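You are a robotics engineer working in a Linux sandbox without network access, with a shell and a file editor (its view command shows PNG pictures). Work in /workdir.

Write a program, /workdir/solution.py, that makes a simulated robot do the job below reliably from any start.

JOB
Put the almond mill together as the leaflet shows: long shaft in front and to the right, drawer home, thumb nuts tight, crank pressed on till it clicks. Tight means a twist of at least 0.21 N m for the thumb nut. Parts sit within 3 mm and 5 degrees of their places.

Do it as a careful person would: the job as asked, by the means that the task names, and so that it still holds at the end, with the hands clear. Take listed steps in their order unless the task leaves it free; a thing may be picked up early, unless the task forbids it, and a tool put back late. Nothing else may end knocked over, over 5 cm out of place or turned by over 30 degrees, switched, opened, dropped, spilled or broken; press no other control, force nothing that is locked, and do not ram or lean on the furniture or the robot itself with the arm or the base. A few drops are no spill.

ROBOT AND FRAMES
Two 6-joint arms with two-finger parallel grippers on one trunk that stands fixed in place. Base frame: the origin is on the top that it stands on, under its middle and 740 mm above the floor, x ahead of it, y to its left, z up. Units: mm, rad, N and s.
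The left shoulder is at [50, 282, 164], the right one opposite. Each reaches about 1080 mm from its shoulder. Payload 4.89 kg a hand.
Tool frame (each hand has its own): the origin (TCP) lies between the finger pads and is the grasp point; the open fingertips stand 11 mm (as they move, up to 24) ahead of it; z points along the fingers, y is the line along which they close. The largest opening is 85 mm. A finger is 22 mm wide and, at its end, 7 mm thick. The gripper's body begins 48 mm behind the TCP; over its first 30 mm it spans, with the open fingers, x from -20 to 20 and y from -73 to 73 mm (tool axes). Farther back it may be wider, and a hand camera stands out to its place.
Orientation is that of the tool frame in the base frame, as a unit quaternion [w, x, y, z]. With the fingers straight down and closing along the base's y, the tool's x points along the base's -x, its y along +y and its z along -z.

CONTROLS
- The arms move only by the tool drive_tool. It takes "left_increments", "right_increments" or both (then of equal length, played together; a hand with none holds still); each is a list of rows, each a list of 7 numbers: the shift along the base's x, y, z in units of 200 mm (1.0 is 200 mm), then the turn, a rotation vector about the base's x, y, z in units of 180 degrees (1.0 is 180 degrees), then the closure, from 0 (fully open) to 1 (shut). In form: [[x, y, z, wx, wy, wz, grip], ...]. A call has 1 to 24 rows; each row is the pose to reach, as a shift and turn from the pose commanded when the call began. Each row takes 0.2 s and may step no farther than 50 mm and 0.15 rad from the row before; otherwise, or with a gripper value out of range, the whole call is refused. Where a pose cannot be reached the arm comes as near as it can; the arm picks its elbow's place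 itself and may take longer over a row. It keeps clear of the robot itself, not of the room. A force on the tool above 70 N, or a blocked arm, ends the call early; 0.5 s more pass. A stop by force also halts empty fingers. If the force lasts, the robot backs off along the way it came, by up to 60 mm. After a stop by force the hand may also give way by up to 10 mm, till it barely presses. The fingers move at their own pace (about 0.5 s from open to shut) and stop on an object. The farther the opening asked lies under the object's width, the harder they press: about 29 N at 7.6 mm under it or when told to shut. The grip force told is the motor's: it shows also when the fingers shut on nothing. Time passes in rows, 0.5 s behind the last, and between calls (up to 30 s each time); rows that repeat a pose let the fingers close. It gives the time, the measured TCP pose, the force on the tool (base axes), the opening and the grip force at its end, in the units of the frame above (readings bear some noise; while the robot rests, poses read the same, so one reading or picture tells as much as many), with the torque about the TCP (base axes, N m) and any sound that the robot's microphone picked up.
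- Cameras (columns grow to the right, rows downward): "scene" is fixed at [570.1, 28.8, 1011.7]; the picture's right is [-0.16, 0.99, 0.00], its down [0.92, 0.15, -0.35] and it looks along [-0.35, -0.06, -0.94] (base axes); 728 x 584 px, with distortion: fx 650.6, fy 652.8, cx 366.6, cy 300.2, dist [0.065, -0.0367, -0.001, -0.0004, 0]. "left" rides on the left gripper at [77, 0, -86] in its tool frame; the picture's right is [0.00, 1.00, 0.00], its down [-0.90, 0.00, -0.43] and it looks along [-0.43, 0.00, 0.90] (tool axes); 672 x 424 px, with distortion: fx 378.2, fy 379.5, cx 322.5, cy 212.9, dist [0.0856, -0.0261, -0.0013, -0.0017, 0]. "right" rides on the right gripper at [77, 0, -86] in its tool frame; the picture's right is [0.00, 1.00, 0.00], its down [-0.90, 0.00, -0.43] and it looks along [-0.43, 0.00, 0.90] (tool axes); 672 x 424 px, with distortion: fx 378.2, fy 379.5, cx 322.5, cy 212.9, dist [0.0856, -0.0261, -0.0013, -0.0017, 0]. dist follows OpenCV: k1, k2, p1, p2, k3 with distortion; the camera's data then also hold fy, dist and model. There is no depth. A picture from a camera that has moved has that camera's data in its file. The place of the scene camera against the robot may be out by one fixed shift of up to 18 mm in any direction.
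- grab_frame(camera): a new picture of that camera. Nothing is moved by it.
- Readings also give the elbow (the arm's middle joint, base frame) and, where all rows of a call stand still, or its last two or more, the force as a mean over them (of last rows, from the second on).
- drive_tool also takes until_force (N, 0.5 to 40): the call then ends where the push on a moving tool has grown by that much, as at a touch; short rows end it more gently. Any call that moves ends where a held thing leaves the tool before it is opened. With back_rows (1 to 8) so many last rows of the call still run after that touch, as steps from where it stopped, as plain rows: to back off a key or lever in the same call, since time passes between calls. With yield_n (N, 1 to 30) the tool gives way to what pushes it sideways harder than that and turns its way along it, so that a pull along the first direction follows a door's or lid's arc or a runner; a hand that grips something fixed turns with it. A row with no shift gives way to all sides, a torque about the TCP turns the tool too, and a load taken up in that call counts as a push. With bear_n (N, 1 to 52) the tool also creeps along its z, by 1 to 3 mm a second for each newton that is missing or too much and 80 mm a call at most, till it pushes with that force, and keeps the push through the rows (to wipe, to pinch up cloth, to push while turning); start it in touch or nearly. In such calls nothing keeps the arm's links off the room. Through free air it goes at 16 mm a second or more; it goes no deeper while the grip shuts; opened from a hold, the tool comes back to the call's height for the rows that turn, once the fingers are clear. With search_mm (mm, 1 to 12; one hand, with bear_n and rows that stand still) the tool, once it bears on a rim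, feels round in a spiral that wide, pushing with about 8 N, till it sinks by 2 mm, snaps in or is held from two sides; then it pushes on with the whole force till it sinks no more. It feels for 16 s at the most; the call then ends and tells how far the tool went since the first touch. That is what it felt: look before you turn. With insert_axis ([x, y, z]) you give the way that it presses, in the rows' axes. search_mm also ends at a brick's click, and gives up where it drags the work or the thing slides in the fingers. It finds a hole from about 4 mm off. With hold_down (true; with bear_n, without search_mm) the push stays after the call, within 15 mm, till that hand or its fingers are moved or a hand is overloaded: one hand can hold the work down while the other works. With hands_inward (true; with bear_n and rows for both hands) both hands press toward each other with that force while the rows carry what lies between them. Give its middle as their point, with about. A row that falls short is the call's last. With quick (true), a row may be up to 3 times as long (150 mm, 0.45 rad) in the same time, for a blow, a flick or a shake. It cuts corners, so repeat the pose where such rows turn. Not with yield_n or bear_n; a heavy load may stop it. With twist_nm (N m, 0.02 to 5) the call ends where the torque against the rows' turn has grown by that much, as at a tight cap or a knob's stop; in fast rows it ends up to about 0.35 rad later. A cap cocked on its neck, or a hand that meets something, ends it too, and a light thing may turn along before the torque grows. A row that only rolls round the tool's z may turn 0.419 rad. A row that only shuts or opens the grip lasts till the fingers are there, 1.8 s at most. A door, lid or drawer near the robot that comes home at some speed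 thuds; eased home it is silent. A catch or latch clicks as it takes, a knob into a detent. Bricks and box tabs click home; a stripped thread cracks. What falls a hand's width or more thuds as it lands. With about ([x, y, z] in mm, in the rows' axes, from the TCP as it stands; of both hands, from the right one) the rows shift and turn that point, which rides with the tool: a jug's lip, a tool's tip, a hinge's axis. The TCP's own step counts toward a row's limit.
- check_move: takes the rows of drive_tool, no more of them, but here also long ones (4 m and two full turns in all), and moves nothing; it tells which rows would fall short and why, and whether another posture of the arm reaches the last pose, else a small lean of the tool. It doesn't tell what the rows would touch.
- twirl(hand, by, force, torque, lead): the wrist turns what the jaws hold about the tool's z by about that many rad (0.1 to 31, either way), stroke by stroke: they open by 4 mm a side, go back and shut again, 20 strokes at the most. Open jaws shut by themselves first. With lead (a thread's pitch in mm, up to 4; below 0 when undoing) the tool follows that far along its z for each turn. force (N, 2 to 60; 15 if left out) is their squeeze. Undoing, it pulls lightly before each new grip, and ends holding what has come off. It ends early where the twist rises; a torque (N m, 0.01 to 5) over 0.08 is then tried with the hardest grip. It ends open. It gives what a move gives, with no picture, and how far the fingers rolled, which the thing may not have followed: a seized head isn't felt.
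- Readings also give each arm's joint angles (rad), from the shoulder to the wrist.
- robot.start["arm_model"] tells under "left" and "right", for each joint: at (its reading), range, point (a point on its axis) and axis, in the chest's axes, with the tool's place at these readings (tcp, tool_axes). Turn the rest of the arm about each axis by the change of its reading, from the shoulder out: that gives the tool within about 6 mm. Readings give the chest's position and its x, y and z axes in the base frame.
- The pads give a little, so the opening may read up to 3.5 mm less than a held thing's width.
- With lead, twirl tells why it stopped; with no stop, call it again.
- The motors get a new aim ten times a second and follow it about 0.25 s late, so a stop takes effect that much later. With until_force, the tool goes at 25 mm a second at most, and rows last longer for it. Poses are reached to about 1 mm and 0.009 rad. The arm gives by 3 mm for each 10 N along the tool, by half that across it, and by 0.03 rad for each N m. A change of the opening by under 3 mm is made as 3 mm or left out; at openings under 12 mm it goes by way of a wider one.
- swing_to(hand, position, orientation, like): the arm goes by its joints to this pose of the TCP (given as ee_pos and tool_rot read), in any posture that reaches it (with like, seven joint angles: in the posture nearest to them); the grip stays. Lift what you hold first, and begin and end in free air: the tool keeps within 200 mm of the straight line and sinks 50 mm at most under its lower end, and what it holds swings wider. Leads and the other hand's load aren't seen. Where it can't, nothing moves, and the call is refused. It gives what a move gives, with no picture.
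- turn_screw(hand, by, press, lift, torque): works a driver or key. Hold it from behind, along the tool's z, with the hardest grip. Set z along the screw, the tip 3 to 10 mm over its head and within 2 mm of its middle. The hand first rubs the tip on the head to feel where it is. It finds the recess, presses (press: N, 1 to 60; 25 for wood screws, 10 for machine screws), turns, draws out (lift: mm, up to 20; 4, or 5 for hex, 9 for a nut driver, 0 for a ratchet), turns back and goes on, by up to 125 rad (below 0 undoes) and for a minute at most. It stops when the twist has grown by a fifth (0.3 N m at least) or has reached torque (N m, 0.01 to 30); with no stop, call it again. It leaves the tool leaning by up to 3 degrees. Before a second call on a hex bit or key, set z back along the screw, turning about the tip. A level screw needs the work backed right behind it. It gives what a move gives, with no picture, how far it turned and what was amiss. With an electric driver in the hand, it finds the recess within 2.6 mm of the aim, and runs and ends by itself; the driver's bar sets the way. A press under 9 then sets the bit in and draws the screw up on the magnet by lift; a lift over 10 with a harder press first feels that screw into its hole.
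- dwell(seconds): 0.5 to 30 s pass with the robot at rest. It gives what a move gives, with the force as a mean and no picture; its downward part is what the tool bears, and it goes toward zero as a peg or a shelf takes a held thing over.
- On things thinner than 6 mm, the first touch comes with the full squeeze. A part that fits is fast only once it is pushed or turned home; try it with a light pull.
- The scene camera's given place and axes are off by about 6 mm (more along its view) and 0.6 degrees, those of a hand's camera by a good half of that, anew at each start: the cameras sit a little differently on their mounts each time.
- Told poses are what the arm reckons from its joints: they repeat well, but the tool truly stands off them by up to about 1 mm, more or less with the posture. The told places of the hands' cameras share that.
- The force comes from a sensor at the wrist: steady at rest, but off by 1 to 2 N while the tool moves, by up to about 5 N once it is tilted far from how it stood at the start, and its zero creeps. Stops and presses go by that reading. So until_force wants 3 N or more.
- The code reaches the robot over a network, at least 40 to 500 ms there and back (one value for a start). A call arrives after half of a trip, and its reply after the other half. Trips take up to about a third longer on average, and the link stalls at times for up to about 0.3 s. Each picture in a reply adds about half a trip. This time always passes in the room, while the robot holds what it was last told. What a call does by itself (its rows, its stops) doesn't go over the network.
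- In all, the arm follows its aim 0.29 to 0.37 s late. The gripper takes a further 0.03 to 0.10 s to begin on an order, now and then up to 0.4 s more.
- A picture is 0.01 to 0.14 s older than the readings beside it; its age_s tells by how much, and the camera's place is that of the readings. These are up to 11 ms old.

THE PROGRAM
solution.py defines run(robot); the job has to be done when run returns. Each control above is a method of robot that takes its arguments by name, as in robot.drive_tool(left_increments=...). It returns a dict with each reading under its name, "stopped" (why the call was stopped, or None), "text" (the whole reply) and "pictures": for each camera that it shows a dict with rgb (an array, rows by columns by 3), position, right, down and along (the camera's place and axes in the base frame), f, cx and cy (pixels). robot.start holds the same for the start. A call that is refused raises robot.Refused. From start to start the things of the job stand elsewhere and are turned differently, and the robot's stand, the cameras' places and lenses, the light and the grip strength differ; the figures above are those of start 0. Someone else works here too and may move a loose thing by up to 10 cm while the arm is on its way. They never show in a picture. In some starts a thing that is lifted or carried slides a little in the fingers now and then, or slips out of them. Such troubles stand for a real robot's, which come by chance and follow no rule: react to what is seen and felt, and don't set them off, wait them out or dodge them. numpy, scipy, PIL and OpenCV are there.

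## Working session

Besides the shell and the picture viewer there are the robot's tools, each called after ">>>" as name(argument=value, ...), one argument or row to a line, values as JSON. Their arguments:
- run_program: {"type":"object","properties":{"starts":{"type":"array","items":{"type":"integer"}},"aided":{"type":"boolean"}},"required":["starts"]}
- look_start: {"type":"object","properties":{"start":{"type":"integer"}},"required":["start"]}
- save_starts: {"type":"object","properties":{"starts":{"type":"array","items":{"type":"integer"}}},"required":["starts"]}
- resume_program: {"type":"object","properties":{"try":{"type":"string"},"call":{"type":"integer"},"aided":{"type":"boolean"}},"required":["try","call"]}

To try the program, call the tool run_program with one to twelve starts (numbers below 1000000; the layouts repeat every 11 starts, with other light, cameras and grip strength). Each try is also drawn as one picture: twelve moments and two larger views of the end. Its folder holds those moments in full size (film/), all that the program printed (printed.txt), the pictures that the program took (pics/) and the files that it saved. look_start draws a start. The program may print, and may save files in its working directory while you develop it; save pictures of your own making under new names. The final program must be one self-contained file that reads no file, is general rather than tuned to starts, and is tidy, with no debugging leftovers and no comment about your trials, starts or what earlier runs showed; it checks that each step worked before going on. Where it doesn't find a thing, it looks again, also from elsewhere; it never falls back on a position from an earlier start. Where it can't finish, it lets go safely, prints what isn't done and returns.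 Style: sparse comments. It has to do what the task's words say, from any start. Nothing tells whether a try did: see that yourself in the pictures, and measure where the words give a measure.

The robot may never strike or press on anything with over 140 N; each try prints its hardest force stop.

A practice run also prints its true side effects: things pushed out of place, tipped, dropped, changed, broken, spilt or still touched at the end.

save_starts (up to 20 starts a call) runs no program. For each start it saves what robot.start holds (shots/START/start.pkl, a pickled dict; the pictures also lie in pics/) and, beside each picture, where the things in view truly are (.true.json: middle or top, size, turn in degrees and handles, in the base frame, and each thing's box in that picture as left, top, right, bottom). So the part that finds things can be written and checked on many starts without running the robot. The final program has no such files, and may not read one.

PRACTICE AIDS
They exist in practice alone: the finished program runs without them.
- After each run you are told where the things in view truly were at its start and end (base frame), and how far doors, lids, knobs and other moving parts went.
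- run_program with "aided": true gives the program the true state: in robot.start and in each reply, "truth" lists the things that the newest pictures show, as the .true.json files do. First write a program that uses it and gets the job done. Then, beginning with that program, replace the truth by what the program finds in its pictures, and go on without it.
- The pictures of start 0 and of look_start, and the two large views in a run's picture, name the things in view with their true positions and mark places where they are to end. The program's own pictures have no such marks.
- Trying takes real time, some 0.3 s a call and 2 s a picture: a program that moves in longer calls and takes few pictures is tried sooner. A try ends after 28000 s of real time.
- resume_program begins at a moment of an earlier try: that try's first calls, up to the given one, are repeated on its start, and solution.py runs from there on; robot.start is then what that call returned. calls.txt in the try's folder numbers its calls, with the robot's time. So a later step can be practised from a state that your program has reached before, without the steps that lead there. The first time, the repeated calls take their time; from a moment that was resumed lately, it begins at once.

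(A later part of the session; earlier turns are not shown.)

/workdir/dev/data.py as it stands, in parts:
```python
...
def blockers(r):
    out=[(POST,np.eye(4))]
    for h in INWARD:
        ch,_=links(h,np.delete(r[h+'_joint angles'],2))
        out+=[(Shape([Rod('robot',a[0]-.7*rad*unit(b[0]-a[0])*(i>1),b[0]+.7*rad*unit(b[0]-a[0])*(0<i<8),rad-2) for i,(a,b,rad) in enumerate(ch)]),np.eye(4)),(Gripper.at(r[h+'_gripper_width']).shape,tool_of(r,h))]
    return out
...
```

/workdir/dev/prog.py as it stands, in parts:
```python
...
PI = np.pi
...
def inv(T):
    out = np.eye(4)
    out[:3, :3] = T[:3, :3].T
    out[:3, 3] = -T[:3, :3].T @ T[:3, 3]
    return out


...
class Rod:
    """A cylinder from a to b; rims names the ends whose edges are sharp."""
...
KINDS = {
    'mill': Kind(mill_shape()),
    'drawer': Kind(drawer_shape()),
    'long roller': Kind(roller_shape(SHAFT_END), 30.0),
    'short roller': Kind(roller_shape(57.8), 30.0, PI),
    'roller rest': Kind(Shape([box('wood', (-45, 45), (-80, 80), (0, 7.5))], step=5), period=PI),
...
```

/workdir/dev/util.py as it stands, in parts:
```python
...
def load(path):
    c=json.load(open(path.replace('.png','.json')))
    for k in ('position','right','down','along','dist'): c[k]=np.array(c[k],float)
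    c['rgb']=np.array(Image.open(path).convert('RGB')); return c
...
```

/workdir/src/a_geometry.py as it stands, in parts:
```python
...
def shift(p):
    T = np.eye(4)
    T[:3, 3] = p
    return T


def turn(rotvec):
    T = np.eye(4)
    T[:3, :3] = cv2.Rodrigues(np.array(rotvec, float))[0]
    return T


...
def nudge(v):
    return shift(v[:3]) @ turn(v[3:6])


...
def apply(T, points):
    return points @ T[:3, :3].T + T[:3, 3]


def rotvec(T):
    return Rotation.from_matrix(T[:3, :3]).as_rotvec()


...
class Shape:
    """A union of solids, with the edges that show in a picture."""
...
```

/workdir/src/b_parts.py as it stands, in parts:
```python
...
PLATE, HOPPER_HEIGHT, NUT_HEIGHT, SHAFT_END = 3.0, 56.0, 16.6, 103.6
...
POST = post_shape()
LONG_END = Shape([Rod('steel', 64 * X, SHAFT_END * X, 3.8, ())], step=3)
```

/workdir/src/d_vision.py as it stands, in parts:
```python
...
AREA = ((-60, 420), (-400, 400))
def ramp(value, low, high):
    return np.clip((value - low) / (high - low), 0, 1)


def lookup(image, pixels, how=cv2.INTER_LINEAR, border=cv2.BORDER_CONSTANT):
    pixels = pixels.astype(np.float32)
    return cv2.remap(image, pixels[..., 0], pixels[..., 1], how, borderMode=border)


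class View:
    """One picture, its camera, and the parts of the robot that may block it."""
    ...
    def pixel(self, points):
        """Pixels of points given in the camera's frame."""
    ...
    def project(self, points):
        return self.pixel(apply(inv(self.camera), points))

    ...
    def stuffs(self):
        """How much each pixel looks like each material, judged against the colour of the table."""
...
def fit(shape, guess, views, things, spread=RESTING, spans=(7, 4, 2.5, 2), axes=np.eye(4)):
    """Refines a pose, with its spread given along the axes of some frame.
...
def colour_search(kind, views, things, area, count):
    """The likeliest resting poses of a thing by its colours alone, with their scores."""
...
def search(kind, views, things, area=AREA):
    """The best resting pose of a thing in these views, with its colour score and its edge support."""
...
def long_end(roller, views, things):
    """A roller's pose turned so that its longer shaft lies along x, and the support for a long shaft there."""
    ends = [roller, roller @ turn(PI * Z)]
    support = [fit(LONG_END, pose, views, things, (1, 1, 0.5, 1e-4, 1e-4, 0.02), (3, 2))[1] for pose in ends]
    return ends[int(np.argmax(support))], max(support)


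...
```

```bash
cd /workdir; cat src/d_vision.py; cat /tmp/t.py; cat dev/data.py; cat dev/build.py
```

```text
# ---------------------------------------------------------------- vision

CELL = 3.0
AREA = ((-60, 420), (-400, 400))


def ramp(value, low, high):
    return np.clip((value - low) / (high - low), 0, 1)


def lookup(image, pixels, how=cv2.INTER_LINEAR, border=cv2.BORDER_CONSTANT):
    pixels = pixels.astype(np.float32)
    return cv2.remap(image, pixels[..., 0], pixels[..., 1], how, borderMode=border)


class View:
    """One picture, its camera, and the parts of the robot that may block it."""

    def __init__(self, picture, blockers, mount=np.eye(4)):
        self.rgb, self.blockers = np.asarray(picture['rgb']), blockers
        self.focal = np.array([picture['f'], picture.get('fy', picture['f'])])
        self.centre = np.array([picture['cx'], picture['cy']])
        self.lens = np.array(picture.get('dist', np.zeros(5)), float)
        self.told = frame(picture['position'], picture['right'], picture['down'], picture['along'])
        self.camera = self.told @ mount
        self.smooth = cv2.GaussianBlur(self.rgb.astype(np.float32), (0, 0), 0.7)
        g = np.log(self.smooth + 20)
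        self.tones = np.dstack([g.mean(2), 2 * (g[..., 0] - g[..., 2]), 2 * (g[..., 0] - g[..., 1])])
        self.stuff = None

    def pixel(self, points):
        """Pixels of points given in the camera's frame."""
        xy = np.clip(points[..., :2] / np.maximum(points[..., 2:], 1), -2, 2)
        x, y = xy[..., 0], xy[..., 1]
        r = np.minimum(x * x + y * y, 2)
        k1, k2, p1, p2, k3 = self.lens
        d = 1 + r * (k1 + r * (k2 + r * k3))
        bent = [x * d + 2 * p1 * x * y + p2 * (r + 2 * x * x), y * d + p1 * (r + 2 * y * y) + 2 * p2 * x * y]
        return np.stack(bent, -1) * self.focal + self.centre

    def project(self, points):
        return self.pixel(apply(inv(self.camera), points))

    def inside(self, pixels):
        return np.all((pixels > 3) & (pixels < np.array(self.rgb.shape[1::-1]) - 4), axis=-1)

    def unblocked(self, things):
        """A mask of the pixels that neither the robot nor these things cover."""
        mask = np.ones(self.rgb.shape[:2], np.uint8)
        for shape, pose in self.blockers + things:
            for solid in shape.solids:
                corners = apply(inv(self.camera) @ pose, solid.corners)
                corners = corners[corners[:, 2] > 15]
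                if len(corners) > 2:
                    cv2.fillConvexPoly(mask, cv2.convexHull(self.pixel(corners).round().astype(np.int32)), 0)
        return cv2.erode(mask, np.ones((3, 3), np.uint8)).astype(np.float32)

    def stuffs(self):
        """How much each pixel looks like each material, judged against the colour of the table."""
        if self.stuff is None:
            g = np.log(self.smooth + 6)
            spots = self.project(np.array(list(product(range(-20, 360, 8), range(-400, 400, 8), [0])), float))
            u, v = spots[self.inside(spots)].astype(int).T
            table = g[v, u][self.unblocked([])[v, u] > 0]
            table = table if len(table) > 20 else g.reshape(-1, 3)
            blue = table[:, 2] - table[:, 0]
            g = g - np.median(table[blue >= np.percentile(blue, 65)], axis=0)
            light, warm, yellow = g.mean(2), g[..., 0] - g[..., 2], g[..., 1] - g[..., 2]
            grain = np.sqrt(cv2.GaussianBlur((light - cv2.GaussianBlur(light, (0, 0), 2)) ** 2, (0, 0), 2.5))
            red = ramp(warm - yellow, 0.45, 0.65) * ramp(yellow, 0.6, 0.4)
            grey = ramp(warm, 0.04, 0.12) * ramp(warm, 0.5, 0.35)
            self.stuff = {'red': red,
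                          'wood': ramp(yellow, 0.24, 0.36) * ramp(yellow, 0.95, 0.7) * (1 - red),
                          'brass': ramp(yellow, 0.55, 0.8),
                          'steel': grey * ramp(light, -1.3, -0.8),
                          'stone': grey * ramp(grain, 0.03, 0.055),
                          'black': ramp(warm, 0.5, 0.35) * ramp(light, -0.45, -0.8),
                          'paper': ramp(warm, 0.1, 0.2) * ramp(yellow, 0.35, 0.25) * ramp(light, -0.7, -0.3)}
        return self.stuff

    def edges_near(self, pixels, normals, span):
        """Offset along each normal, and strength, of the likeliest edge within span pixels."""
        steps = np.arange(-span - 1, span + 1.01, 0.5)
        line = pixels[:, None] + steps[:, None] * normals[:, None]
        along = normals[:, None, ::-1] * (1, -1)
        profile = np.mean([lookup(self.tones, line + k * along, cv2.INTER_CUBIC, cv2.BORDER_REPLICATE)
                           for k in (-1.5, 0, 1.5)], axis=0)
        slope = norm(profile[:, 2:] - profile[:, :-2], axis=2)
        before, here, after, steps = slope[:, :-2], slope[:, 1:-1], slope[:, 2:], steps[2:-2]
        peak = (here >= before) & (here > after)
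        best = np.arange(len(pixels)), np.argmax(peak * np.sqrt(here) * np.exp(-(steps / span) ** 2), axis=1)
        fine = 0.25 * (before - after)[best] / np.minimum((before - 2 * here + after)[best], -1e-6)
        return (steps[best[1]] + fine) * peak[best], (here * peak)[best]

    def match(self, shape, camera, pose, others, span):
        """Pairs the visible outline of a shape with edges: points, normals, pixels found, weights."""
        eye = apply(inv(pose), camera[:3, 3])
        points, along = shape.outline(eye)
        seen = inv(camera) @ pose
        keep = self.inside(self.pixel(apply(seen, points))) & (apply(seen, points)[:, 2] > 20)
        points, along = points[keep], along[keep]
        keep = ~shape.hides(eye, points)
        for other, where in others:
            T = inv(where) @ pose
            keep[keep] = ~other.hides(apply(T, eye), apply(T, points[keep]), slack=-1.0)
        points, along = points[keep], along[keep]
        if len(points) < 8:
            return None
        pixels = self.pixel(apply(seen, points))
        tangents = self.pixel(apply(seen, points + 0.1 * along)) - pixels
        normals = unit(tangents)[:, ::-1] * (-1, 1)
        offset, strength = self.edges_near(pixels, normals, span)
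        length = norm(tangents, axis=1)
        weight = ramp(strength, 0.015, 0.1) * ramp(length, 0, 0.5 * length.max())
        return points, normals, pixels + offset[:, None] * normals, weight


def align(sights, spread, spans=(7, 4, 2.5, 2), start=None):
    """Fits parameters x, each within about its spread of 0, so that shapes lie on the pictures' edges.

    A sight is (view, shape, poses, others), where poses(x) gives the poses of camera and shape.
    Returns x and, for each sight, how many outline points are in view and how many lie on an edge.
    """
    spread = np.array(spread, float)
    x = np.zeros(len(spread)) if start is None else np.array(start, float)
    for span in spans:
        found = [view.match(shape, *poses(x), others, span) for view, shape, poses, others in sights]
        if not any(found):
            return x, np.zeros((len(sights), 2))

        def misses(x):
            out = []
            for (view, _, poses, _), m in zip(sights, found):
                if m:
                    camera, pose = poses(x)
                    out.append(((view.pixel(apply(inv(camera) @ pose, m[0])) - m[2]) * m[1]).sum(1))
            return np.concatenate(out)

        weight = np.concatenate([m[3] * min(1, 80 / len(m[3])) for m in found if m])
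        miss = misses(x)
        slope = np.array([(misses(x + 1e-3 * step) - miss) * 1e3 for step in np.diag(spread)]).T
        change = np.zeros(len(x))
        for _ in range(10):
            w = weight / (1 + ((miss + slope @ change) / (0.25 * span)) ** 2)
            change = -np.linalg.solve(slope.T @ (slope * w[:, None]) + np.eye(len(x)), slope.T @ (w * miss) + x / spread)
        x = x + change * spread
    close = np.abs(miss + slope @ change) < 1.0
    counts, at = [], 0
    for m in found:
        n = len(m[3]) if m else 0
        counts.append((n, (close[at:at + n] * ramp(m[3], 0, 0.4)).sum() if m else 0))
        at += n
    return x, np.array(counts, float)


RESTING = (15, 15, 0.01, 1e-4, 1e-4, 0.3)


def fit(shape, guess, views, things, spread=RESTING, spans=(7, 4, 2.5, 2), axes=np.eye(4)):
    """Refines a pose, with its spread given along the axes of some frame.

    Returns the pose and the share of its visible outline that lies on edges.
    """
    about = axes.copy()
    about[:3, 3] = apply(guess, shape.middle)
    rest = inv(about) @ guess
    sights = [(v, shape, lambda x, v=v: (v.camera, about @ nudge(x) @ rest), v.blockers + things) for v in views]
    x, counts = align(sights, spread, spans)
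    return about @ nudge(x) @ rest, counts[:, 1].sum() / (counts[:, 0].sum() + 8)


def colour_search(kind, views, things, area, count):
    """The likeliest resting poses of a thing by its colours alone, with their scores."""
    cell = CELL * (3 if kind.shape.radius > 200 else 1)
    pad = int((norm(kind.shape.corners[:, :2], axis=1).max() + 20) / cell) + 1
    xs, ys = (np.arange(low - pad * cell, high + pad * cell, cell) for low, high in area)
    grid = np.stack(np.meshgrid(xs, ys, [0], indexing='ij'), -1)[:, :, 0]
    masks = [v.unblocked(things) for v in views]
    stacks = [np.dstack([m * v.stuffs()[s] for s in kind.faces] + [m]) for v, m in zip(views, masks)]
    planes = {}

    def plane(height):
        level = round((height + kind.height) / (2 * cell))
        if level not in planes:
            total = sum(lookup(s, v.project(grid + level * 2 * cell * Z)) for v, s in zip(views, stacks))
            planes[level] = np.moveaxis(total[..., :-1] / (total[..., -1:] + 0.3), -1, 0).copy()
        return planes[level]

    def mean(points, channel, yaw):
        total = 0
        for x, y, z in apply(turn(yaw * Z), points):
            i, j = pad + round(x / cell), pad + round(y / cell)
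            total = total + plane(z)[channel, i:i + len(xs) - 2 * pad, j:j + len(ys) - 2 * pad]
        return total / len(points)

    def rate(yaw):
        main, *others = (mean(points, channel, yaw) for channel, points in enumerate(kind.faces.values()))
        around = mean(np.c_[kind.around, np.full(len(kind.around), -kind.height)], 0, yaw)
        return (main - 0.6 * around) * (0.4 + 0.6 * others[0] if others else 1)

    yaws = np.arange(0, max(kind.period - 0.01, 0.01), PI / 24)
    score = np.array([rate(yaw) for yaw in yaws])
    peaks = np.argwhere((score == maximum_filter(score, 5, mode=('wrap', 'nearest', 'nearest'))) & (score > 0.1))
    peaks = sorted(map(tuple, peaks), key=lambda p: -score[p])[:count]
    return [(shift((xs[pad + i], ys[pad + j], kind.height)) @ turn(yaws[k] * Z), score[k, i, j]) for k, i, j in peaks]


def search(kind, views, things, area=AREA):
    """The best resting pose of a thing in these views, with its colour score and its edge support."""
    best = None, 0, 0
    for guess, colour in colour_search(kind, views, things, area, 5):
        if colour > 0.7 * best[1]:
            pose, support = fit(kind.shape, guess, views, things)
            if colour * support > best[1] * best[2]:
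                best = pose, colour, support
    return best


def long_end(roller, views, things):
    """A roller's pose turned so that its longer shaft lies along x, and the support for a long shaft there."""
    ends = [roller, roller @ turn(PI * Z)]
    support = [fit(LONG_END, pose, views, things, (1, 1, 0.5, 1e-4, 1e-4, 0.02), (3, 2))[1] for pose in ends]
    return ends[int(np.argmax(support))], max(support)


def calibrate(shots, things, mounts):
    """Fits the hand cameras' mounts together with the resting things, on their edges and the open pads.

    shots are (hand, view, tool pose); things are (shape, pose). Returns the mounts and the poses.
    """
    hands, pad_shape = list(mounts), Shape(pads(OPEN), step=2)
    sights = []

    def moved(pose, x):
        return shift((x[0], x[1], 0)) @ pose @ turn(x[2] * Z)

    for hand, view, tool in shots:
        def camera(x, view=view, at=6 * hands.index(hand)):
            return view.told @ nudge(x[at:at + 6])
        for k, (shape, pose) in enumerate(things):
            def poses(x, camera=camera, pose=pose, at=6 * len(hands) + 3 * k):
                return camera(x), moved(pose, x[at:at + 3])
            sights.append((view, shape, poses, view.blockers + things[:k] + things[k + 1:]))
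        sights.append((view, pad_shape, lambda x, camera=camera, tool=tool: (camera(x), tool), []))
    spread = [2, 2, 2, 0.006, 0.006, 0.006] * len(hands) + [10, 10, 0.2] * len(things)
    x = np.r_[np.concatenate([np.r_[mounts[h][:3, 3], rotvec(mounts[h])] for h in hands]), np.zeros(3 * len(things))]
    x = align([s for s in sights if s[1] is not pad_shape], spread, (7, 4), x)[0]
    x, counts = align(sights, spread, (6, 4, 2.5, 2), x)
    rest = x[6 * len(hands):].reshape(-1, 3)
    return {h: nudge(x[6 * k:]) for k, h in enumerate(hands)}, [moved(p, d) for (_, p), d in zip(things, rest)], counts


import sys; sys.path.insert(0,'/workdir/dev')
from data import *
import time
np.set_printoptions(precision=1,suppress=True,linewidth=160)
M={}
for s in range(11):
    T=truth(s); L=pickle.load(open(f'/workdir/runs/007_start{s}/log.pkl','rb')); t0=time.time()
    V=[View(p,blockers(r)) for c,p,r in L[3:7]]; things=[]; out=[]
    shots=[(c,v,tool_of(r,c)) for v,(c,p,r) in zip(V,L[3:7])]
    SV=View(L[2][1],blockers(L[2][2]))
    for n in ['mill','drawer','short roller','short roller','hopper','lid','roller rest','crank','nut 1','nut 2','leaflet']:
        k=KINDS[n.rstrip(' 12')]
        if n=='leaflet':
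            c=apply(M[s],np.array([0,280,0.])); P,c,e=search(k,V+[SV],things,((c[0]-90,c[0]+90),(c[1]-160,c[1]+160)))
        else: P,c,e=search(k,V,things)
        if P is None: out.append(n+' NONE'); continue
        if n=='short roller':
            P2,le=long_end(P,V,things); out.append(f'L{le:.2f}')
            if le>0.4: n='long roller';k=KINDS[n];P=P2
        things.append((k.shape,P))
        if n=='mill':
            mounts,(P,),cn=calibrate(shots,things,{h:np.eye(4) for h in INWARD}); things=[(k.shape,P)]
            for h,v,_ in shots: v.camera=v.told@mounts[h]
            print(*[np.r_[m[:3,3],np.degrees(rotvec(m))*10] for m in mounts.values()],(100*cn[:,1]/(cn[:,0]+1)).astype(int))
            M[s]=P; out.append(f'mill {P[:2,3]} {np.degrees(rotvec(P)[2]):.1f} c{c:.2f} e{e:.2f}'); continue
        if n not in T: continue
        d,a=min(err(k,P,T[m]) for m in T if m.rstrip(' 12')==n.rstrip(' 12'))
        out.append(f"{n[:2]} {d:.0f}/{a:.0f} {c*100:.0f},{e*100:.0f}")
    print(s,' | '.join(out),round(time.time()-t0,1),flush=True)
pickle.dump(M,open('/workdir/dev/mills.pkl','wb'))
import sys; sys.path.insert(0,'/workdir/dev')
import json,pickle,glob,numpy as np
from prog import *
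def truth(layout):
    T={}; nuts=[]
    rows={}
    for s in range(layout%11,20,11):
        for t in json.load(open(f'/workdir/shots/{s}/pics/000_scene.true.json'))['things']:
            if t['name']=='thumb nut':
                if t['centre'] not in nuts: nuts.append(t['centre'])
            else: rows[t['name']]=(t['centre'][0],t['centre'][1],t['yaw'])
    L=layout%11
    extra={0:{'roller rest':(71,227,62),'leaflet':(-166,-61,88)},1:{'roller rest':(237,-138,-102)},3:{'roller rest':(103,225,80)},5:{'mill crank':(78,-304,8)},6:{'roller rest':(229,-191,-94)},9:{'roller rest':(269,-234,-98)}}
    rows.update(extra.get(L,{}))
    def at(n,dyaw=0,off=(0,0),z=0,yaw=None):
        x,y,a=rows[n]; return shift((x,y,z))@turn(np.radians((a if yaw is None else yaw)+dyaw)*Z)@shift((*off,0))
    ry=rows['roller rest'][2]
    T={'drawer':at('flour drawer',0,(0,10)),'long roller':at('long shaft roller',0,(-23,0),30,ry),'short roller':at('short shaft roller',0,(0,0),30,ry),'roller rest':at('roller rest'),
       'hopper':at('mill hopper'),'lid':at('hopper lid'),'crank':at('mill crank',-90,(-29.7,-30),9),'nut 1':shift((*nuts[0][:2],0)),'nut 2':shift((*nuts[1][:2],0))}
    if 'leaflet' in rows: T['leaflet']=at('leaflet')
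    return T
def tool_of(r,h):
    w,x,y,z=r[h+'_tool_rot']; T=shift(r[h+'_ee_pos']); T[:3,:3]=Rotation.from_quat([x,y,z,w]).as_matrix(); return T
def blockers(r):
    out=[(POST,np.eye(4))]
    for h in INWARD:
        ch,_=links(h,np.delete(r[h+'_joint angles'],2))
        out+=[(Shape([Rod('robot',a[0]-.7*rad*unit(b[0]-a[0])*(i>1),b[0]+.7*rad*unit(b[0]-a[0])*(0<i<8),rad-2) for i,(a,b,rad) in enumerate(ch)]),np.eye(4)),(Gripper.at(r[h+'_gripper_width']).shape,tool_of(r,h))]
    return out
def err(k,A,B):
    d=norm((apply(A,k.shape.middle)-apply(B,k.shape.middle))[:2]); a=rotvec(inv(A)@B)[2]
    a=0 if k.period==0 else (a+k.period/2)%k.period-k.period/2
    return d,np.degrees(a)
from PIL import Image
def overlay(v,items,scale=2,crop=None):
    im=cv2.resize(v.rgb,None,fx=scale,fy=scale,interpolation=cv2.INTER_CUBIC)
    for i,(S,T) in enumerate(items):
        m=v.match(S,v.camera,T,[b for b in v.blockers+items[:i]+items[i+1:] if b[0] is not S],2)
        if m:
            for u in v.project(apply(T,m[0])): cv2.circle(im,(int((u[0]+.5)*scale*16-8),int((u[1]+.5)*scale*16-8)),12,(0,255,0),-1,cv2.LINE_AA,4)
    im=Image.fromarray(im); return im.crop([c*scale for c in crop]) if crop else im
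import glob,sys
src=''.join(open(f).read() for f in sorted(glob.glob('/workdir/src/*.py')))
open('/workdir/dev/prog.py','w').write(src.rstrip('\n')+'\n')
```

```bash
cd /workdir; python3 - <<'E'
import re
p='src/b_parts.py'; s=open(p).read()
s=s.replace("LONG_END = Shape([Rod('steel', 64 * X, SHAFT_END * X, 3.8, ())], step=3)","LONG_END = Shape([Rod('steel', 64 * X, SHAFT_END * X, 3.8, (1,))], step=3)")
open(p,'w').write(s)
E
python3 dev/build.py; cp /tmp/t.py dev/t_detect.py; OMP_NUM_THREADS=1 timeout 570 python3 dev/t_detect.py
```

```text
[ 0.5 -0.  -0.6  0.8 -1.7 -2.4] [ 0.4  2.7  0.6 -1.9 -1.2  0.8] [83 68 69 46 79 53 70 40]
0 mill [133.3  39.6] 90.0 c0.37 e0.55 | dr 2/-0 37,75 | L0.69 | lo 1/1 59,78 | L0.21 | sh 6/-7 60,38 | ho 2/0 72,77 | li 2/0 66,80 | ro 2/0 42,77 | cr 1/1 50,80 | nu 2/0 74,67 | nu 2/0 44,71 | le 98/179 48,32 15.7
[-0.2 -0.5  1.  -0.8 -0.7 -0.2] [-1.1 -2.3  1.6  3.2 -0.5 -1.3] [78 62 74 40 75 60 69 42]
1 mill [213.7   9.3] -89.9 c0.31 e0.53 | dr 2/0 43,78 | L0.01 | sh 2/-1 64,79 | L0.42 | lo 3/-0 52,74 | ho 2/-0 77,84 | li 3/-0 69,75 | ro 3/-0 41,91 | cr 4/0 65,79 | nu 3/0 82,68 | nu 4/0 65,57 | le 24/-14 48,23 12.4
[ 1.1  2.   3.7 -2.8 -0.3 -1.5] [-1.1  0.1 -0.5  2.7  1.6  3.5] [82 79 39 84 82 74 38 59]
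2 mill [214.4   9.1] -89.9 c0.30 e0.52 | dr 1/-1 34,65 | L0.00 | sh 3/-0 58,84 | L0.53 | lo 3/-0 63,71 | ho 1/0 71,79 | li 1/-1 65,52 | ro 3/-0 37,86 | cr 4/1 59,66 | nu 5/0 76,56 | nu 1/0 68,46 | le 123/179 54,34 12.0
[ 1.7 -2.9  1.2  0.5  0.1 -3.8] [2.6 0.4 5.9 0.7 1.3 0.7] [83 77 82 58 77 77 78 59]
3 mill [133.8  39.6] 90.0 c0.39 e0.60 | dr 1/-0 56,78 | L0.19 | sh 1/-0 59,82 | L0.51 | lo 1/-0 56,79 | ho 1/-0 72,80 | li 1/0 70,91 | ro 2/-0 43,68 | cr 2/-0 47,80 | nu 1/0 84,79 | nu 2/0 80,77 10.2
[ 0.3 -0.6 -3.1  3.  -1.5  3.9] [-2.1 -0.8 -6.4  1.4 -3.9  3.1] [83 81 70 72 81 48 67 42]
4 mill [165.2  10. ] -89.9 c0.29 e0.46 | dr 1/-1 43,76 | L0.00 | sh 1/-1 69,74 | L0.49 | lo 1/-1 55,71 | ho 0/-0 75,84 | li 1/-0 68,77 | ro 0/-0 40,87 | cr 1/0 65,81 | nu 1/0 78,67 | nu 1/0 77,59 | le 100/1 54,31 9.1
[ 0.2 -1.8  0.1  0.1 -0.9 -0.6] [-1.   1.7 -0.8 -1.   2.8  7.5] [36 28 42 44 43 23 39 39]
5 mill [215.1 -38.5] -95.4 c0.34 e0.35 | dr 6/-0 37,62 | L0.35 | sh 87/0 53,42 | L0.03 | sh 4/-1 54,41 | ho 4/0 68,77 | li 6/-1 67,61 | ro 4/0 34,46 | cr 7/0 49,50 | nu 4/0 79,48 | nu 6/0 58,50 | le 95/1 52,46 9.3
[-0.2 -0.4 -2.9  2.8 -0.4  0.9] [ 0.3 -2.   3.8  1.4  1.7  0.1] [83 80 79 62 83 83 76 47]
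6 mill [213.4  59.3] -89.9 c0.34 e0.68 | dr 2/1 36,77 | L0.00 | sh 1/0 66,66 | L0.44 | lo 1/-1 58,67 | ho 3/0 67,64 | li 2/0 65,81 | ro 1/-1 38,80 | cr 1/-1 60,71 | nu 1/0 82,67 | nu 2/0 83,66 | le 128/0 53,63 9.7
[ 0.8 -1.  -1.  -1.5  0.   2.4] [-0.3  0.6 -1.3 -1.5 -1.1 -0.5] [36 32 36 32 38 39 31 32]
7 mill [209.7 -26.1] -110.5 c0.31 e0.34 | dr 3/0 41,60 | L0.03 | sh 5/-0 65,69 | L0.11 | sh 335/46 40,29 | ho 4/-1 50,56 | li 4/-1 63,56 | ro 6/0 39,85 | cr 5/-0 49,53 | nu 2/0 78,59 | nu 4/0 74,48 | le 7/-0 51,37 8.6
[-0.   0.1  2.3  1.3  2.3  2.4] [ 0.8  1.5  0.  -1.9  1.5  0.8] [46 38 47 66 48 30 47 88]
8 mill [179.1  11.4] 89.6 c0.30 e0.44 | dr 3/1 48,80 | L0.03 | sh 1/0 64,81 | L0.43 | lo 1/0 63,70 | ho 4/0 72,53 | li 2/0 73,56 | ro 0/0 40,88 | cr 2/0 54,80 | nu 2/0 77,69 | nu 1/0 80,65 | le 699/-2 47,43 8.9
[-0.2 -1.2 -0.7 -1.2  2.4 -1.8] [ 2.   0.3 -0.1  1.3  0.5  1.9] [42 31 42 54 50 31 46 62]
9 mill [177.6   8.8] 90.0 c0.34 e0.44 | dr 2/-1 38,77 | L0.01 | sh 0/-0 67,74 | L0.42 | lo 0/-0 65,70 | ho 2/0 73,80 | li 3/-0 71,69 | ro 1/-0 37,88 | cr 1/0 68,74 | nu 1/0 80,64 | nu 1/0 62,63 | le 598/161 43,16 11.9
[-0.3 -0.5  2.6 -4.4 -0.7  0.2] [-1.8  0.3  4.9 -0.9 -2.   2.6] [79 43 68 62 78 39 65 73]
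10 mill [213.7  10.5] -90.0 c0.29 e0.45 | dr 2/-0 47,70 | L0.04 | sh 1/0 69,80 | L0.46 | lo 1/0 57,75 | ho 2/-0 70,83 | li 2/0 74,69 | ro 1/0 42,92 | cr 2/-0 69,85 | nu 2/0 82,61 | nu 1/0 77,48 | le 62/-134 49,17 10.6
```

View /workdir/start0/pics/000_scene.png

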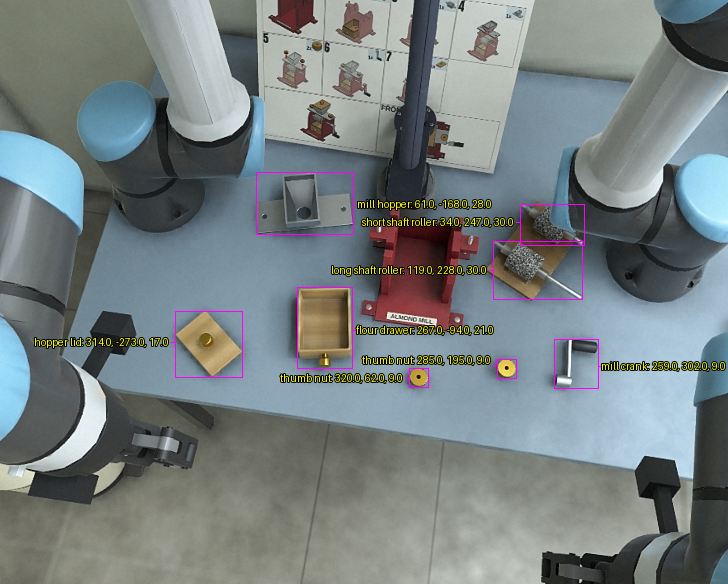

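```bash
cd /workdir; python3 - <<'E'
p='src/d_vision.py'; s=open(p).read()
s=s.replace("""            total = sum(lookup(s, v.project(grid + level * 2 * cell * Z)) for v, s in zip(views, stacks))
            planes[level] = np.moveaxis(total[..., :-1] / (total[..., -1:] + 0.3), -1, 0).copy()
""","""            seen = np.array([lookup(s, v.project(grid + level * 2 * cell * Z)) for v, s in zip(views, stacks)])
            like, count = seen[..., :-1], seen[..., -1:]
            usual = like.sum(0) / (count.sum(0) + 0.3)
            planes[level] = np.moveaxis(usual * (0.3 + 0.7 * (like + 1 - count).min(0)), -1, 0).copy()
""")
open(p,'w').write(s)
E
python3 dev/build.py; cat > /tmp/m.py <<'E'
import sys; sys.path.insert(0,'/workdir/dev')
from data import *
import time
np.set_printoptions(precision=1,suppress=True,linewidth=160)
for s in range(11):
    L=pickle.load(open(f'/workdir/runs/007_start{s}/log.pkl','rb')); t0=time.time()
    V=[View(p,blockers(r)) for c,p,r in L[3:7]]
    k=KINDS['mill']; out=[]
    for g,c in colour_search(k,V,[],AREA,4):
        P,e=fit(k.shape,g,V,[],spans=(10,7,4,2.5,2))
        out.append(f'{g[:2,3]} {np.degrees(rotvec(g)[2]):.0f} c{c:.2f} -> {np.degrees(rotvec(P)[2]):.0f} e{e:.2f}')
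    print(s,' | '.join(out),round(time.time()-t0,1),flush=True)
E
OMP_NUM_THREADS=1 python3 /tmp/m.py
```

```text
0 [144.  41.] -53 c0.37 -> -53 e0.32 | [138.  50.] -23 c0.34 -> -22 e0.29 | [132.  41.] 90 c0.33 -> 89 e0.53 | [135.  41.] -90 c0.32 -> -91 e0.42 7.5
1 [201.   2.] 165 c0.28 -> 165 e0.29 | [198.  29.] -8 c0.27 -> -7 e0.30 | [192.  17.] -15 c0.26 -> -15 e0.28 | [195.  14.] 180 c0.26 -> 180 e0.32 4.0
2 [201.  -1.] 165 c0.26 -> 166 e0.24 | [186.  14.] -15 c0.25 -> -15 e0.25 | [192.  23.] -8 c0.25 -> -7 e0.26 | [198.  32.] 0 c0.25 -> -1 e0.27 3.6
3 [147.  41.] -53 c0.36 -> -53 e0.34 | [141.  47.] -23 c0.36 -> -22 e0.31 | [135.  38.] 90 c0.35 -> 90 e0.59 | [147.  14.] -128 c0.33 -> -127 e0.34 3.2
4 [153.  14.] 172 c0.25 -> 172 e0.25 | [129.  32.] 15 c0.25 -> 16 e0.26 | [159.  32.] 22 c0.24 -> 24 e0.23 | [168.  41.] -15 c0.24 -> -15 e0.24 3.0
5 [198. -46.] 7 c0.29 -> 8 e0.28 | [189. -43.] 90 c0.28 -> 90 e0.31 | [210. -37.] -98 c0.27 -> -96 e0.37 | [180. -40.] 97 c0.25 -> 96 e0.28 2.7
6 [198.  80.] -8 c0.24 -> -8 e0.30 | [204.  53.] 172 c0.21 -> 171 e0.29 | [198.  65.] 180 c0.21 -> 179 e0.31 | [210.  86.] -15 c0.21 -> -14 e0.29 2.3
7 [201.   5.] 165 c0.24 -> 165 e0.31 | [189.  11.] 7 c0.23 -> 7 e0.32 | [195.  26.] -8 c0.23 -> -7 e0.32 | [198.  14.] 172 c0.22 -> 173 e0.32 2.4
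8 [186.  23.] 68 c0.25 -> 67 e0.31 | [201.   2.] 165 c0.25 -> 166 e0.34 | [192.  26.] 0 c0.25 -> -2 e0.35 | [192.   5.] 7 c0.25 -> 9 e0.33 3.0
9 [198.  20.] -8 c0.28 -> -7 e0.34 | [204.  -1.] 165 c0.28 -> 165 e0.32 | [195.  11.] 180 c0.26 -> -178 e0.34 | [204.  11.] 15 c0.25 -> 15 e0.33 2.9
10 [198.   5.] 165 c0.28 -> 165 e0.28 | [192.  20.] 180 c0.25 -> -178 e0.29 | [174.   8.] 90 c0.24 -> 90 e0.30 | [180.  29.] -8 c0.24 -> -8 e0.30 2.2
```

```bash
cd /workdir; git init -q . 2>/dev/null; printf 'runs/\nshots/\npics/\nstart0/\n__pycache__/\n' > .gitignore; python3 - <<'E'
p='src/d_vision.py'; s=open(p).read()
s=s.replace("""            seen = np.array([lookup(s, v.project(grid + level * 2 * cell * Z)) for v, s in zip(views, stacks)])
            like, count = seen[..., :-1], seen[..., -1:]
            usual = like.sum(0) / (count.sum(0) + 0.3)
            planes[level] = np.moveaxis(usual * (0.3 + 0.7 * (like + 1 - count).min(0)), -1, 0).copy()
""","""            total = sum(lookup(s, v.project(grid + level * 2 * cell * Z)) for v, s in zip(views, stacks))
            planes[level] = np.moveaxis(total[..., :-1] / (total[..., -1:] + 0.3), -1, 0).copy()
""")
open(p,'w').write(s)
E
python3 dev/build.py; cat > /tmp/m.py <<'E'
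import sys; sys.path.insert(0,'/workdir/dev')
from data import *
rows=[]
for s in (0,7,8):
    L=pickle.load(open(f'/workdir/runs/007_start{s}/log.pkl','rb'))
    V=[View(p,blockers(r)) for c,p,r in (L[3],L[6])]
    rows.append(np.hstack([np.hstack([v.rgb,np.dstack([(v.stuffs()['red']*255).astype(np.uint8)]*3)]) for v in V]))
Image.fromarray(np.vstack(rows)).resize((1792,848)).save('/tmp/a.png')
E
OMP_NUM_THREADS=1 python3 /tmp/m.py
```

```text
(no output)
```

View /tmp/a.png

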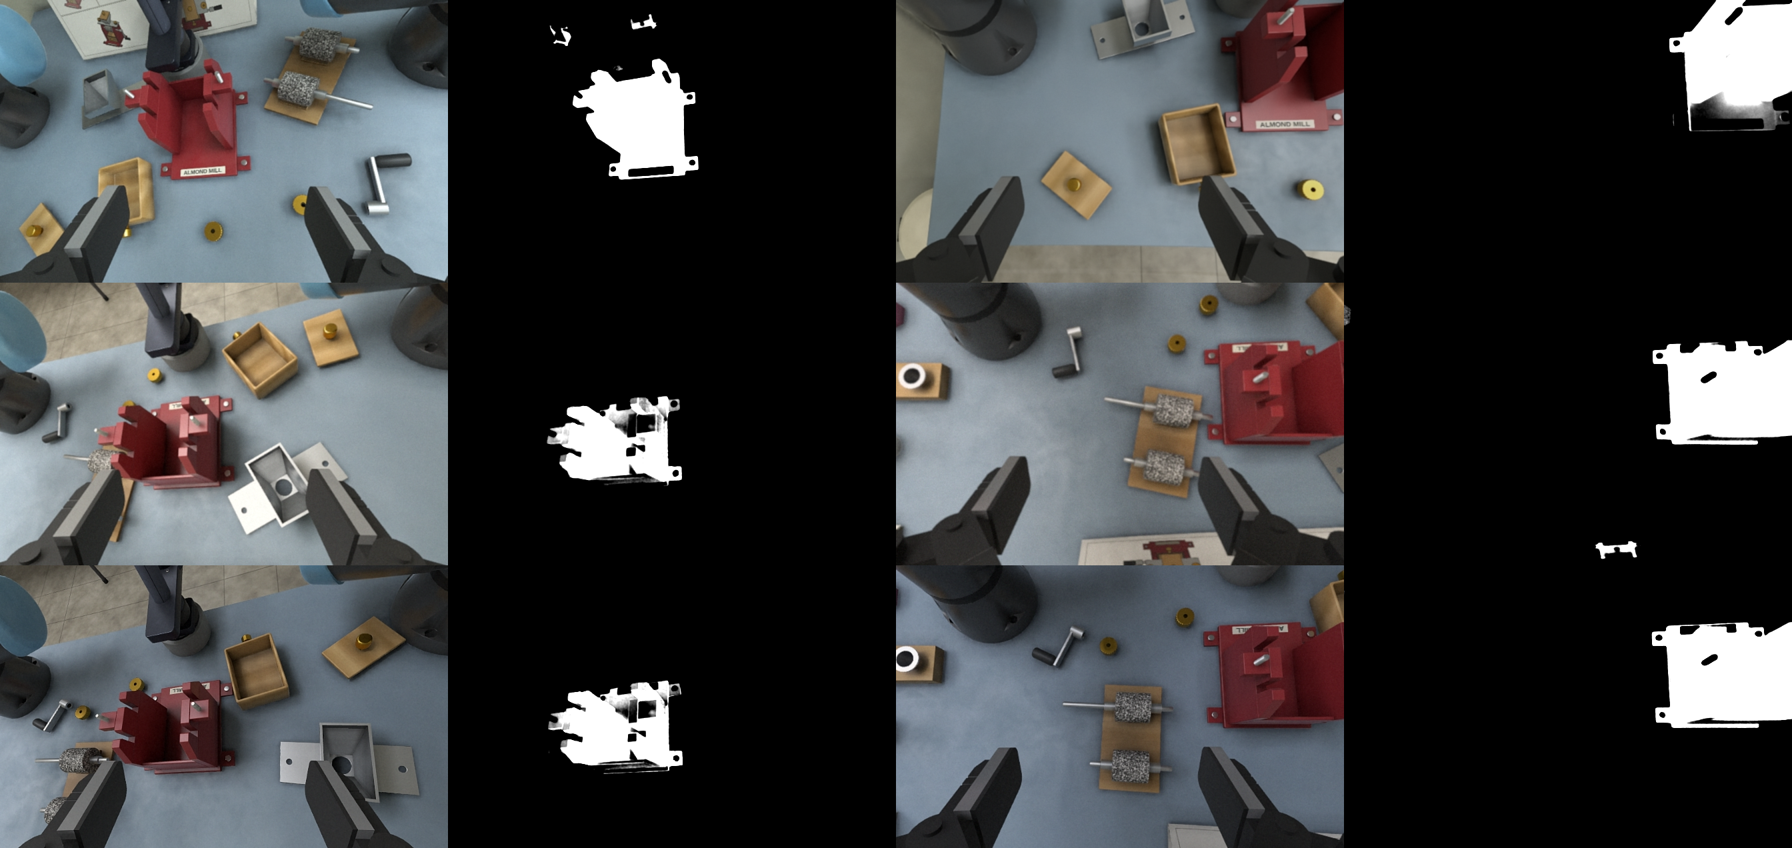

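```bash
cd /workdir; python3 - <<'E'
p='src/d_vision.py'; s=open(p).read()
old=s[s.index("    def unblocked(self, things):"):s.index("    def stuffs(self):")]
new='''    def cover(self, things):
        """A mask of the pixels that these things cover."""
        mask = np.zeros(self.rgb.shape[:2], np.uint8)
        for shape, pose in things:
            corners = apply(inv(self.camera) @ pose, shape.corners)
            pixels, first = self.pixel(corners).round().astype(np.int32), 0
            for solid in shape.solids:
                own = slice(first, first + len(solid.corners))
                ahead, first = pixels[own][corners[own, 2] > 15], own.stop
                if len(ahead) > 2:
                    cv2.fillConvexPoly(mask, cv2.convexHull(ahead), 1)
        return mask

    def unblocked(self, things):
        return 1 - cv2.dilate(self.cover(self.blockers + things), np.ones((3, 3), np.uint8)).astype(np.float32)

'''
s=s.replace(old,new)
s=s.replace("red = ramp(warm - yellow, 0.45, 0.65) * ramp(yellow, 0.6, 0.4)","red = ramp(warm - 2 * np.maximum(yellow, 0.12), 0.05, 0.25)")
old=s[s.index("def long_end("):]
new='''def search_mill(views):
    """The mill is too tall and hollow for a view from above: its silhouette is laid on the red pixels."""
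    kind = KINDS['mill']
    gains = [(2 * v.stuffs()['red'] - 1) * v.unblocked([]) for v in views]

    def gain(pose):
        return sum(cv2.sumElems(g * v.cover([(kind.shape, pose)]))[0] for v, g in zip(views, gains))

    def climb(pose, sizes):
        best = gain(pose)
        for size in sizes:
            for step in np.diag([size, size, 0, 0, 0, size / 80])[[0, 1, 5]]:
                for move in (nudge(step), nudge(-step)):
                    while (score := gain(pose @ move)) > best:
                        pose, best = pose @ move, score
        return best, pose

    middles = [shift(apply(pose, kind.shape.middle)) for pose, _ in colour_search(kind, views, [], AREA, 1)]
    rough = [climb(m @ turn(k * PI / 6 * Z) @ shift(-kind.shape.middle), (12,)) for m in middles for k in range(12)]
    fits = [fit(kind.shape, climb(pose, (8, 4, 2))[1], views, []) for _, pose in sorted(rough, key=lambda r: -r[0])[:3]]
    return max(fits, key=lambda f: f[1], default=(None, 0))


'''+old
s=s.replace(old,new)
open(p,'w').write(s)
p='dev/t_detect.py'; s=open(p).read()
s=s.replace("        else: P,c,e=search(k,V,things)","        elif n=='mill': P,e=search_mill(V); c=0\n        else: P,c,e=search(k,V,things)")
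s=s.replace(",'leaflet']:","]:")
open(p,'w').write(s)
E
python3 dev/build.py;  OMP_NUM_THREADS=1 timeout 570 python3 dev/t_detect.py
```

```text
[ 0.5 -0.  -0.6  0.8 -1.7 -2.3] [ 0.4  2.7  0.6 -1.9 -1.2  0.9] [83 66 69 46 79 52 69 41]
0 mill [133.3  39.7] 90.0 c0.00 e0.56 | dr 2/-0 37,73 | L0.70 | lo 1/1 59,78 | L0.20 | sh 6/-7 60,42 | ho 2/0 72,77 | li 2/0 66,80 | ro 2/0 42,77 | cr 1/1 50,80 | nu 2/0 74,66 | nu 2/0 44,71 12.7
[-1.4 -1.1 -0.3 -1.7  1.5 -0.9] [-1.2 -2.4  1.7  3.  -0.2 -1.2] [82 86 74 42 79 88 70 42]
1 mill [213.9   9.3] -89.9 c0.00 e0.56 | dr 2/0 43,81 | L0.01 | sh 2/-1 64,78 | L0.54 | lo 2/-0 51,74 | ho 2/-0 77,85 | li 2/-0 68,77 | ro 3/-0 41,93 | cr 3/0 69,78 | nu 2/0 81,68 | nu 4/0 65,58 9.4
[ 0.3 -4.3  0.7 -4.   2.9 -3.3] [-1.3  0.6 -0.9  6.2  2.1  2.8] [40 27 68 67 44 31 65 70]
2 mill [216.5   9.7] -90.1 c0.00 e0.46 | dr 8/0 32,63 | L0.00 | sh 2/-0 61,75 | L0.47 | lo 1/-0 57,66 | ho 6/0 70,52 | li 8/-1 62,44 | ro 1/-0 33,85 | cr 2/1 59,71 | nu 1/0 81,64 | nu 7/0 65,61 8.3
[ 1.6 -3.   1.2  0.   0.5 -3.9] [ 3.7 -0.3  4.6 -0.8 -0.3  1.3] [82 76 84 88 77 77 81 89]
3 mill [134.2  39.8] 90.0 c0.00 e0.60 | dr 0/-0 58,79 | L0.21 | sh 1/-0 60,79 | L0.50 | lo 10/0 56,57 | ho 0/-0 73,82 | li 1/0 70,93 | ro 10/-0 42,51 | cr 2/-0 48,81 | nu 1/0 83,75 | nu 1/0 80,75 7.8
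[ 0.3 -0.6 -3.1  3.  -1.5  3.9] [-2.1 -0.8 -6.4  1.3 -3.9  3.1] [82 82 70 70 81 46 67 39]
4 mill [165.2  10. ] -89.9 c0.00 e0.48 | dr 1/-1 43,76 | L0.00 | sh 1/-1 68,74 | L0.49 | lo 1/-1 55,71 | ho 0/-0 75,84 | li 1/-0 68,76 | ro 0/-0 40,89 | cr 1/0 65,80 | nu 1/0 78,65 | nu 1/0 77,59 6.9
[-0.  -1.2 -1.5 -0.5 -1.  -3.2] [-0.6  1.6  2.5  0.6  2.6 -2.2] [33 24 79 27 32 19 75 27]
5 mill [211.5 -40.4] -90.0 c0.00 e0.50 | dr 5/-3 38,46 | L0.34 | sh 88/-1 53,68 | L0.03 | sh 3/-1 52,68 | ho 2/-3 67,39 | li 7/-1 62,52 | ro 4/-1 36,88 | cr 4/0 55,68 | nu 3/0 82,62 | nu 4/0 58,54 7.0
[-0.2 -0.4 -2.9  2.9 -0.5  1. ] [ 0.4 -1.9  3.8  1.5  1.6 -0.2] [83 80 78 60 84 83 76 46]
6 mill [213.3  59.3] -89.9 c0.00 e0.67 | dr 2/1 36,76 | L0.00 | sh 1/0 66,65 | L0.47 | lo 1/-1 58,66 | ho 3/0 67,63 | li 2/0 65,80 | ro 1/-1 39,80 | cr 1/-1 59,70 | nu 1/0 81,65 | nu 2/0 82,63 6.7
[ 1.7 -1.3 -1.   2.5 -1.9  3. ] [-3.1  1.8 -2.8 -1.4  0.3 -1.3] [63 36 61 37 68 42 63 34]
7 mill [211.9  10.2] -90.0 c0.00 e0.42 | dr 5/-0 39,65 | L0.06 | sh 3/-0 63,76 | L0.54 | lo 46/180 53,72 | ho 3/0 69,60 | li 6/-1 63,62 | ro 4/0 43,90 | cr 4/0 53,55 | nu 5/0 78,56 | nu 4/0 76,49 7.0
[ 0.8 -2.1  1.5  3.  -0.2  2.7] [-0.7 -1.5  0.8 -2.9  2.   2.4] [81 52 79 31 81 45 73 31]
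8 mill [213.4   9.5] -90.3 c0.00 e0.63 | dr 1/1 49,85 | L0.51 | lo 3/0 65,76 | L0.03 | sh 3/0 64,78 | ho 1/1 72,86 | li 1/0 73,81 | ro 3/0 40,94 | cr 4/1 55,89 | nu 3/0 85,79 | nu 3/0 80,75 7.1
[ 1.6 -2.2 -2.9 -2.2  0.5  0.4] [ 1.9  0.4 -0.   1.8  0.6  2.3] [82 36 72 47 79 39 70 61]
9 mill [214.2   8.6] -90.0 c0.00 e0.66 | dr 2/-0 38,76 | L0.02 | sh 0/-0 67,83 | L0.50 | lo 0/-0 64,78 | ho 2/0 73,82 | li 2/-0 72,69 | ro 1/-0 36,92 | cr 1/0 66,81 | nu 1/0 75,72 | nu 1/0 81,66 7.5
[-0.3 -0.5  2.6 -4.4 -0.7  0.2] [-1.8  0.3  4.9 -1.  -2.   2.5] [79 43 68 63 78 40 65 73]
10 mill [213.8  10.5] -90.0 c0.00 e0.48 | dr 2/-0 47,70 | L0.04 | sh 1/0 69,80 | L0.45 | lo 1/0 57,74 | ho 2/-0 70,83 | li 2/0 74,69 | ro 1/0 42,93 | cr 2/-0 69,85 | nu 2/0 82,62 | nu 1/0 77,51 8.1
```

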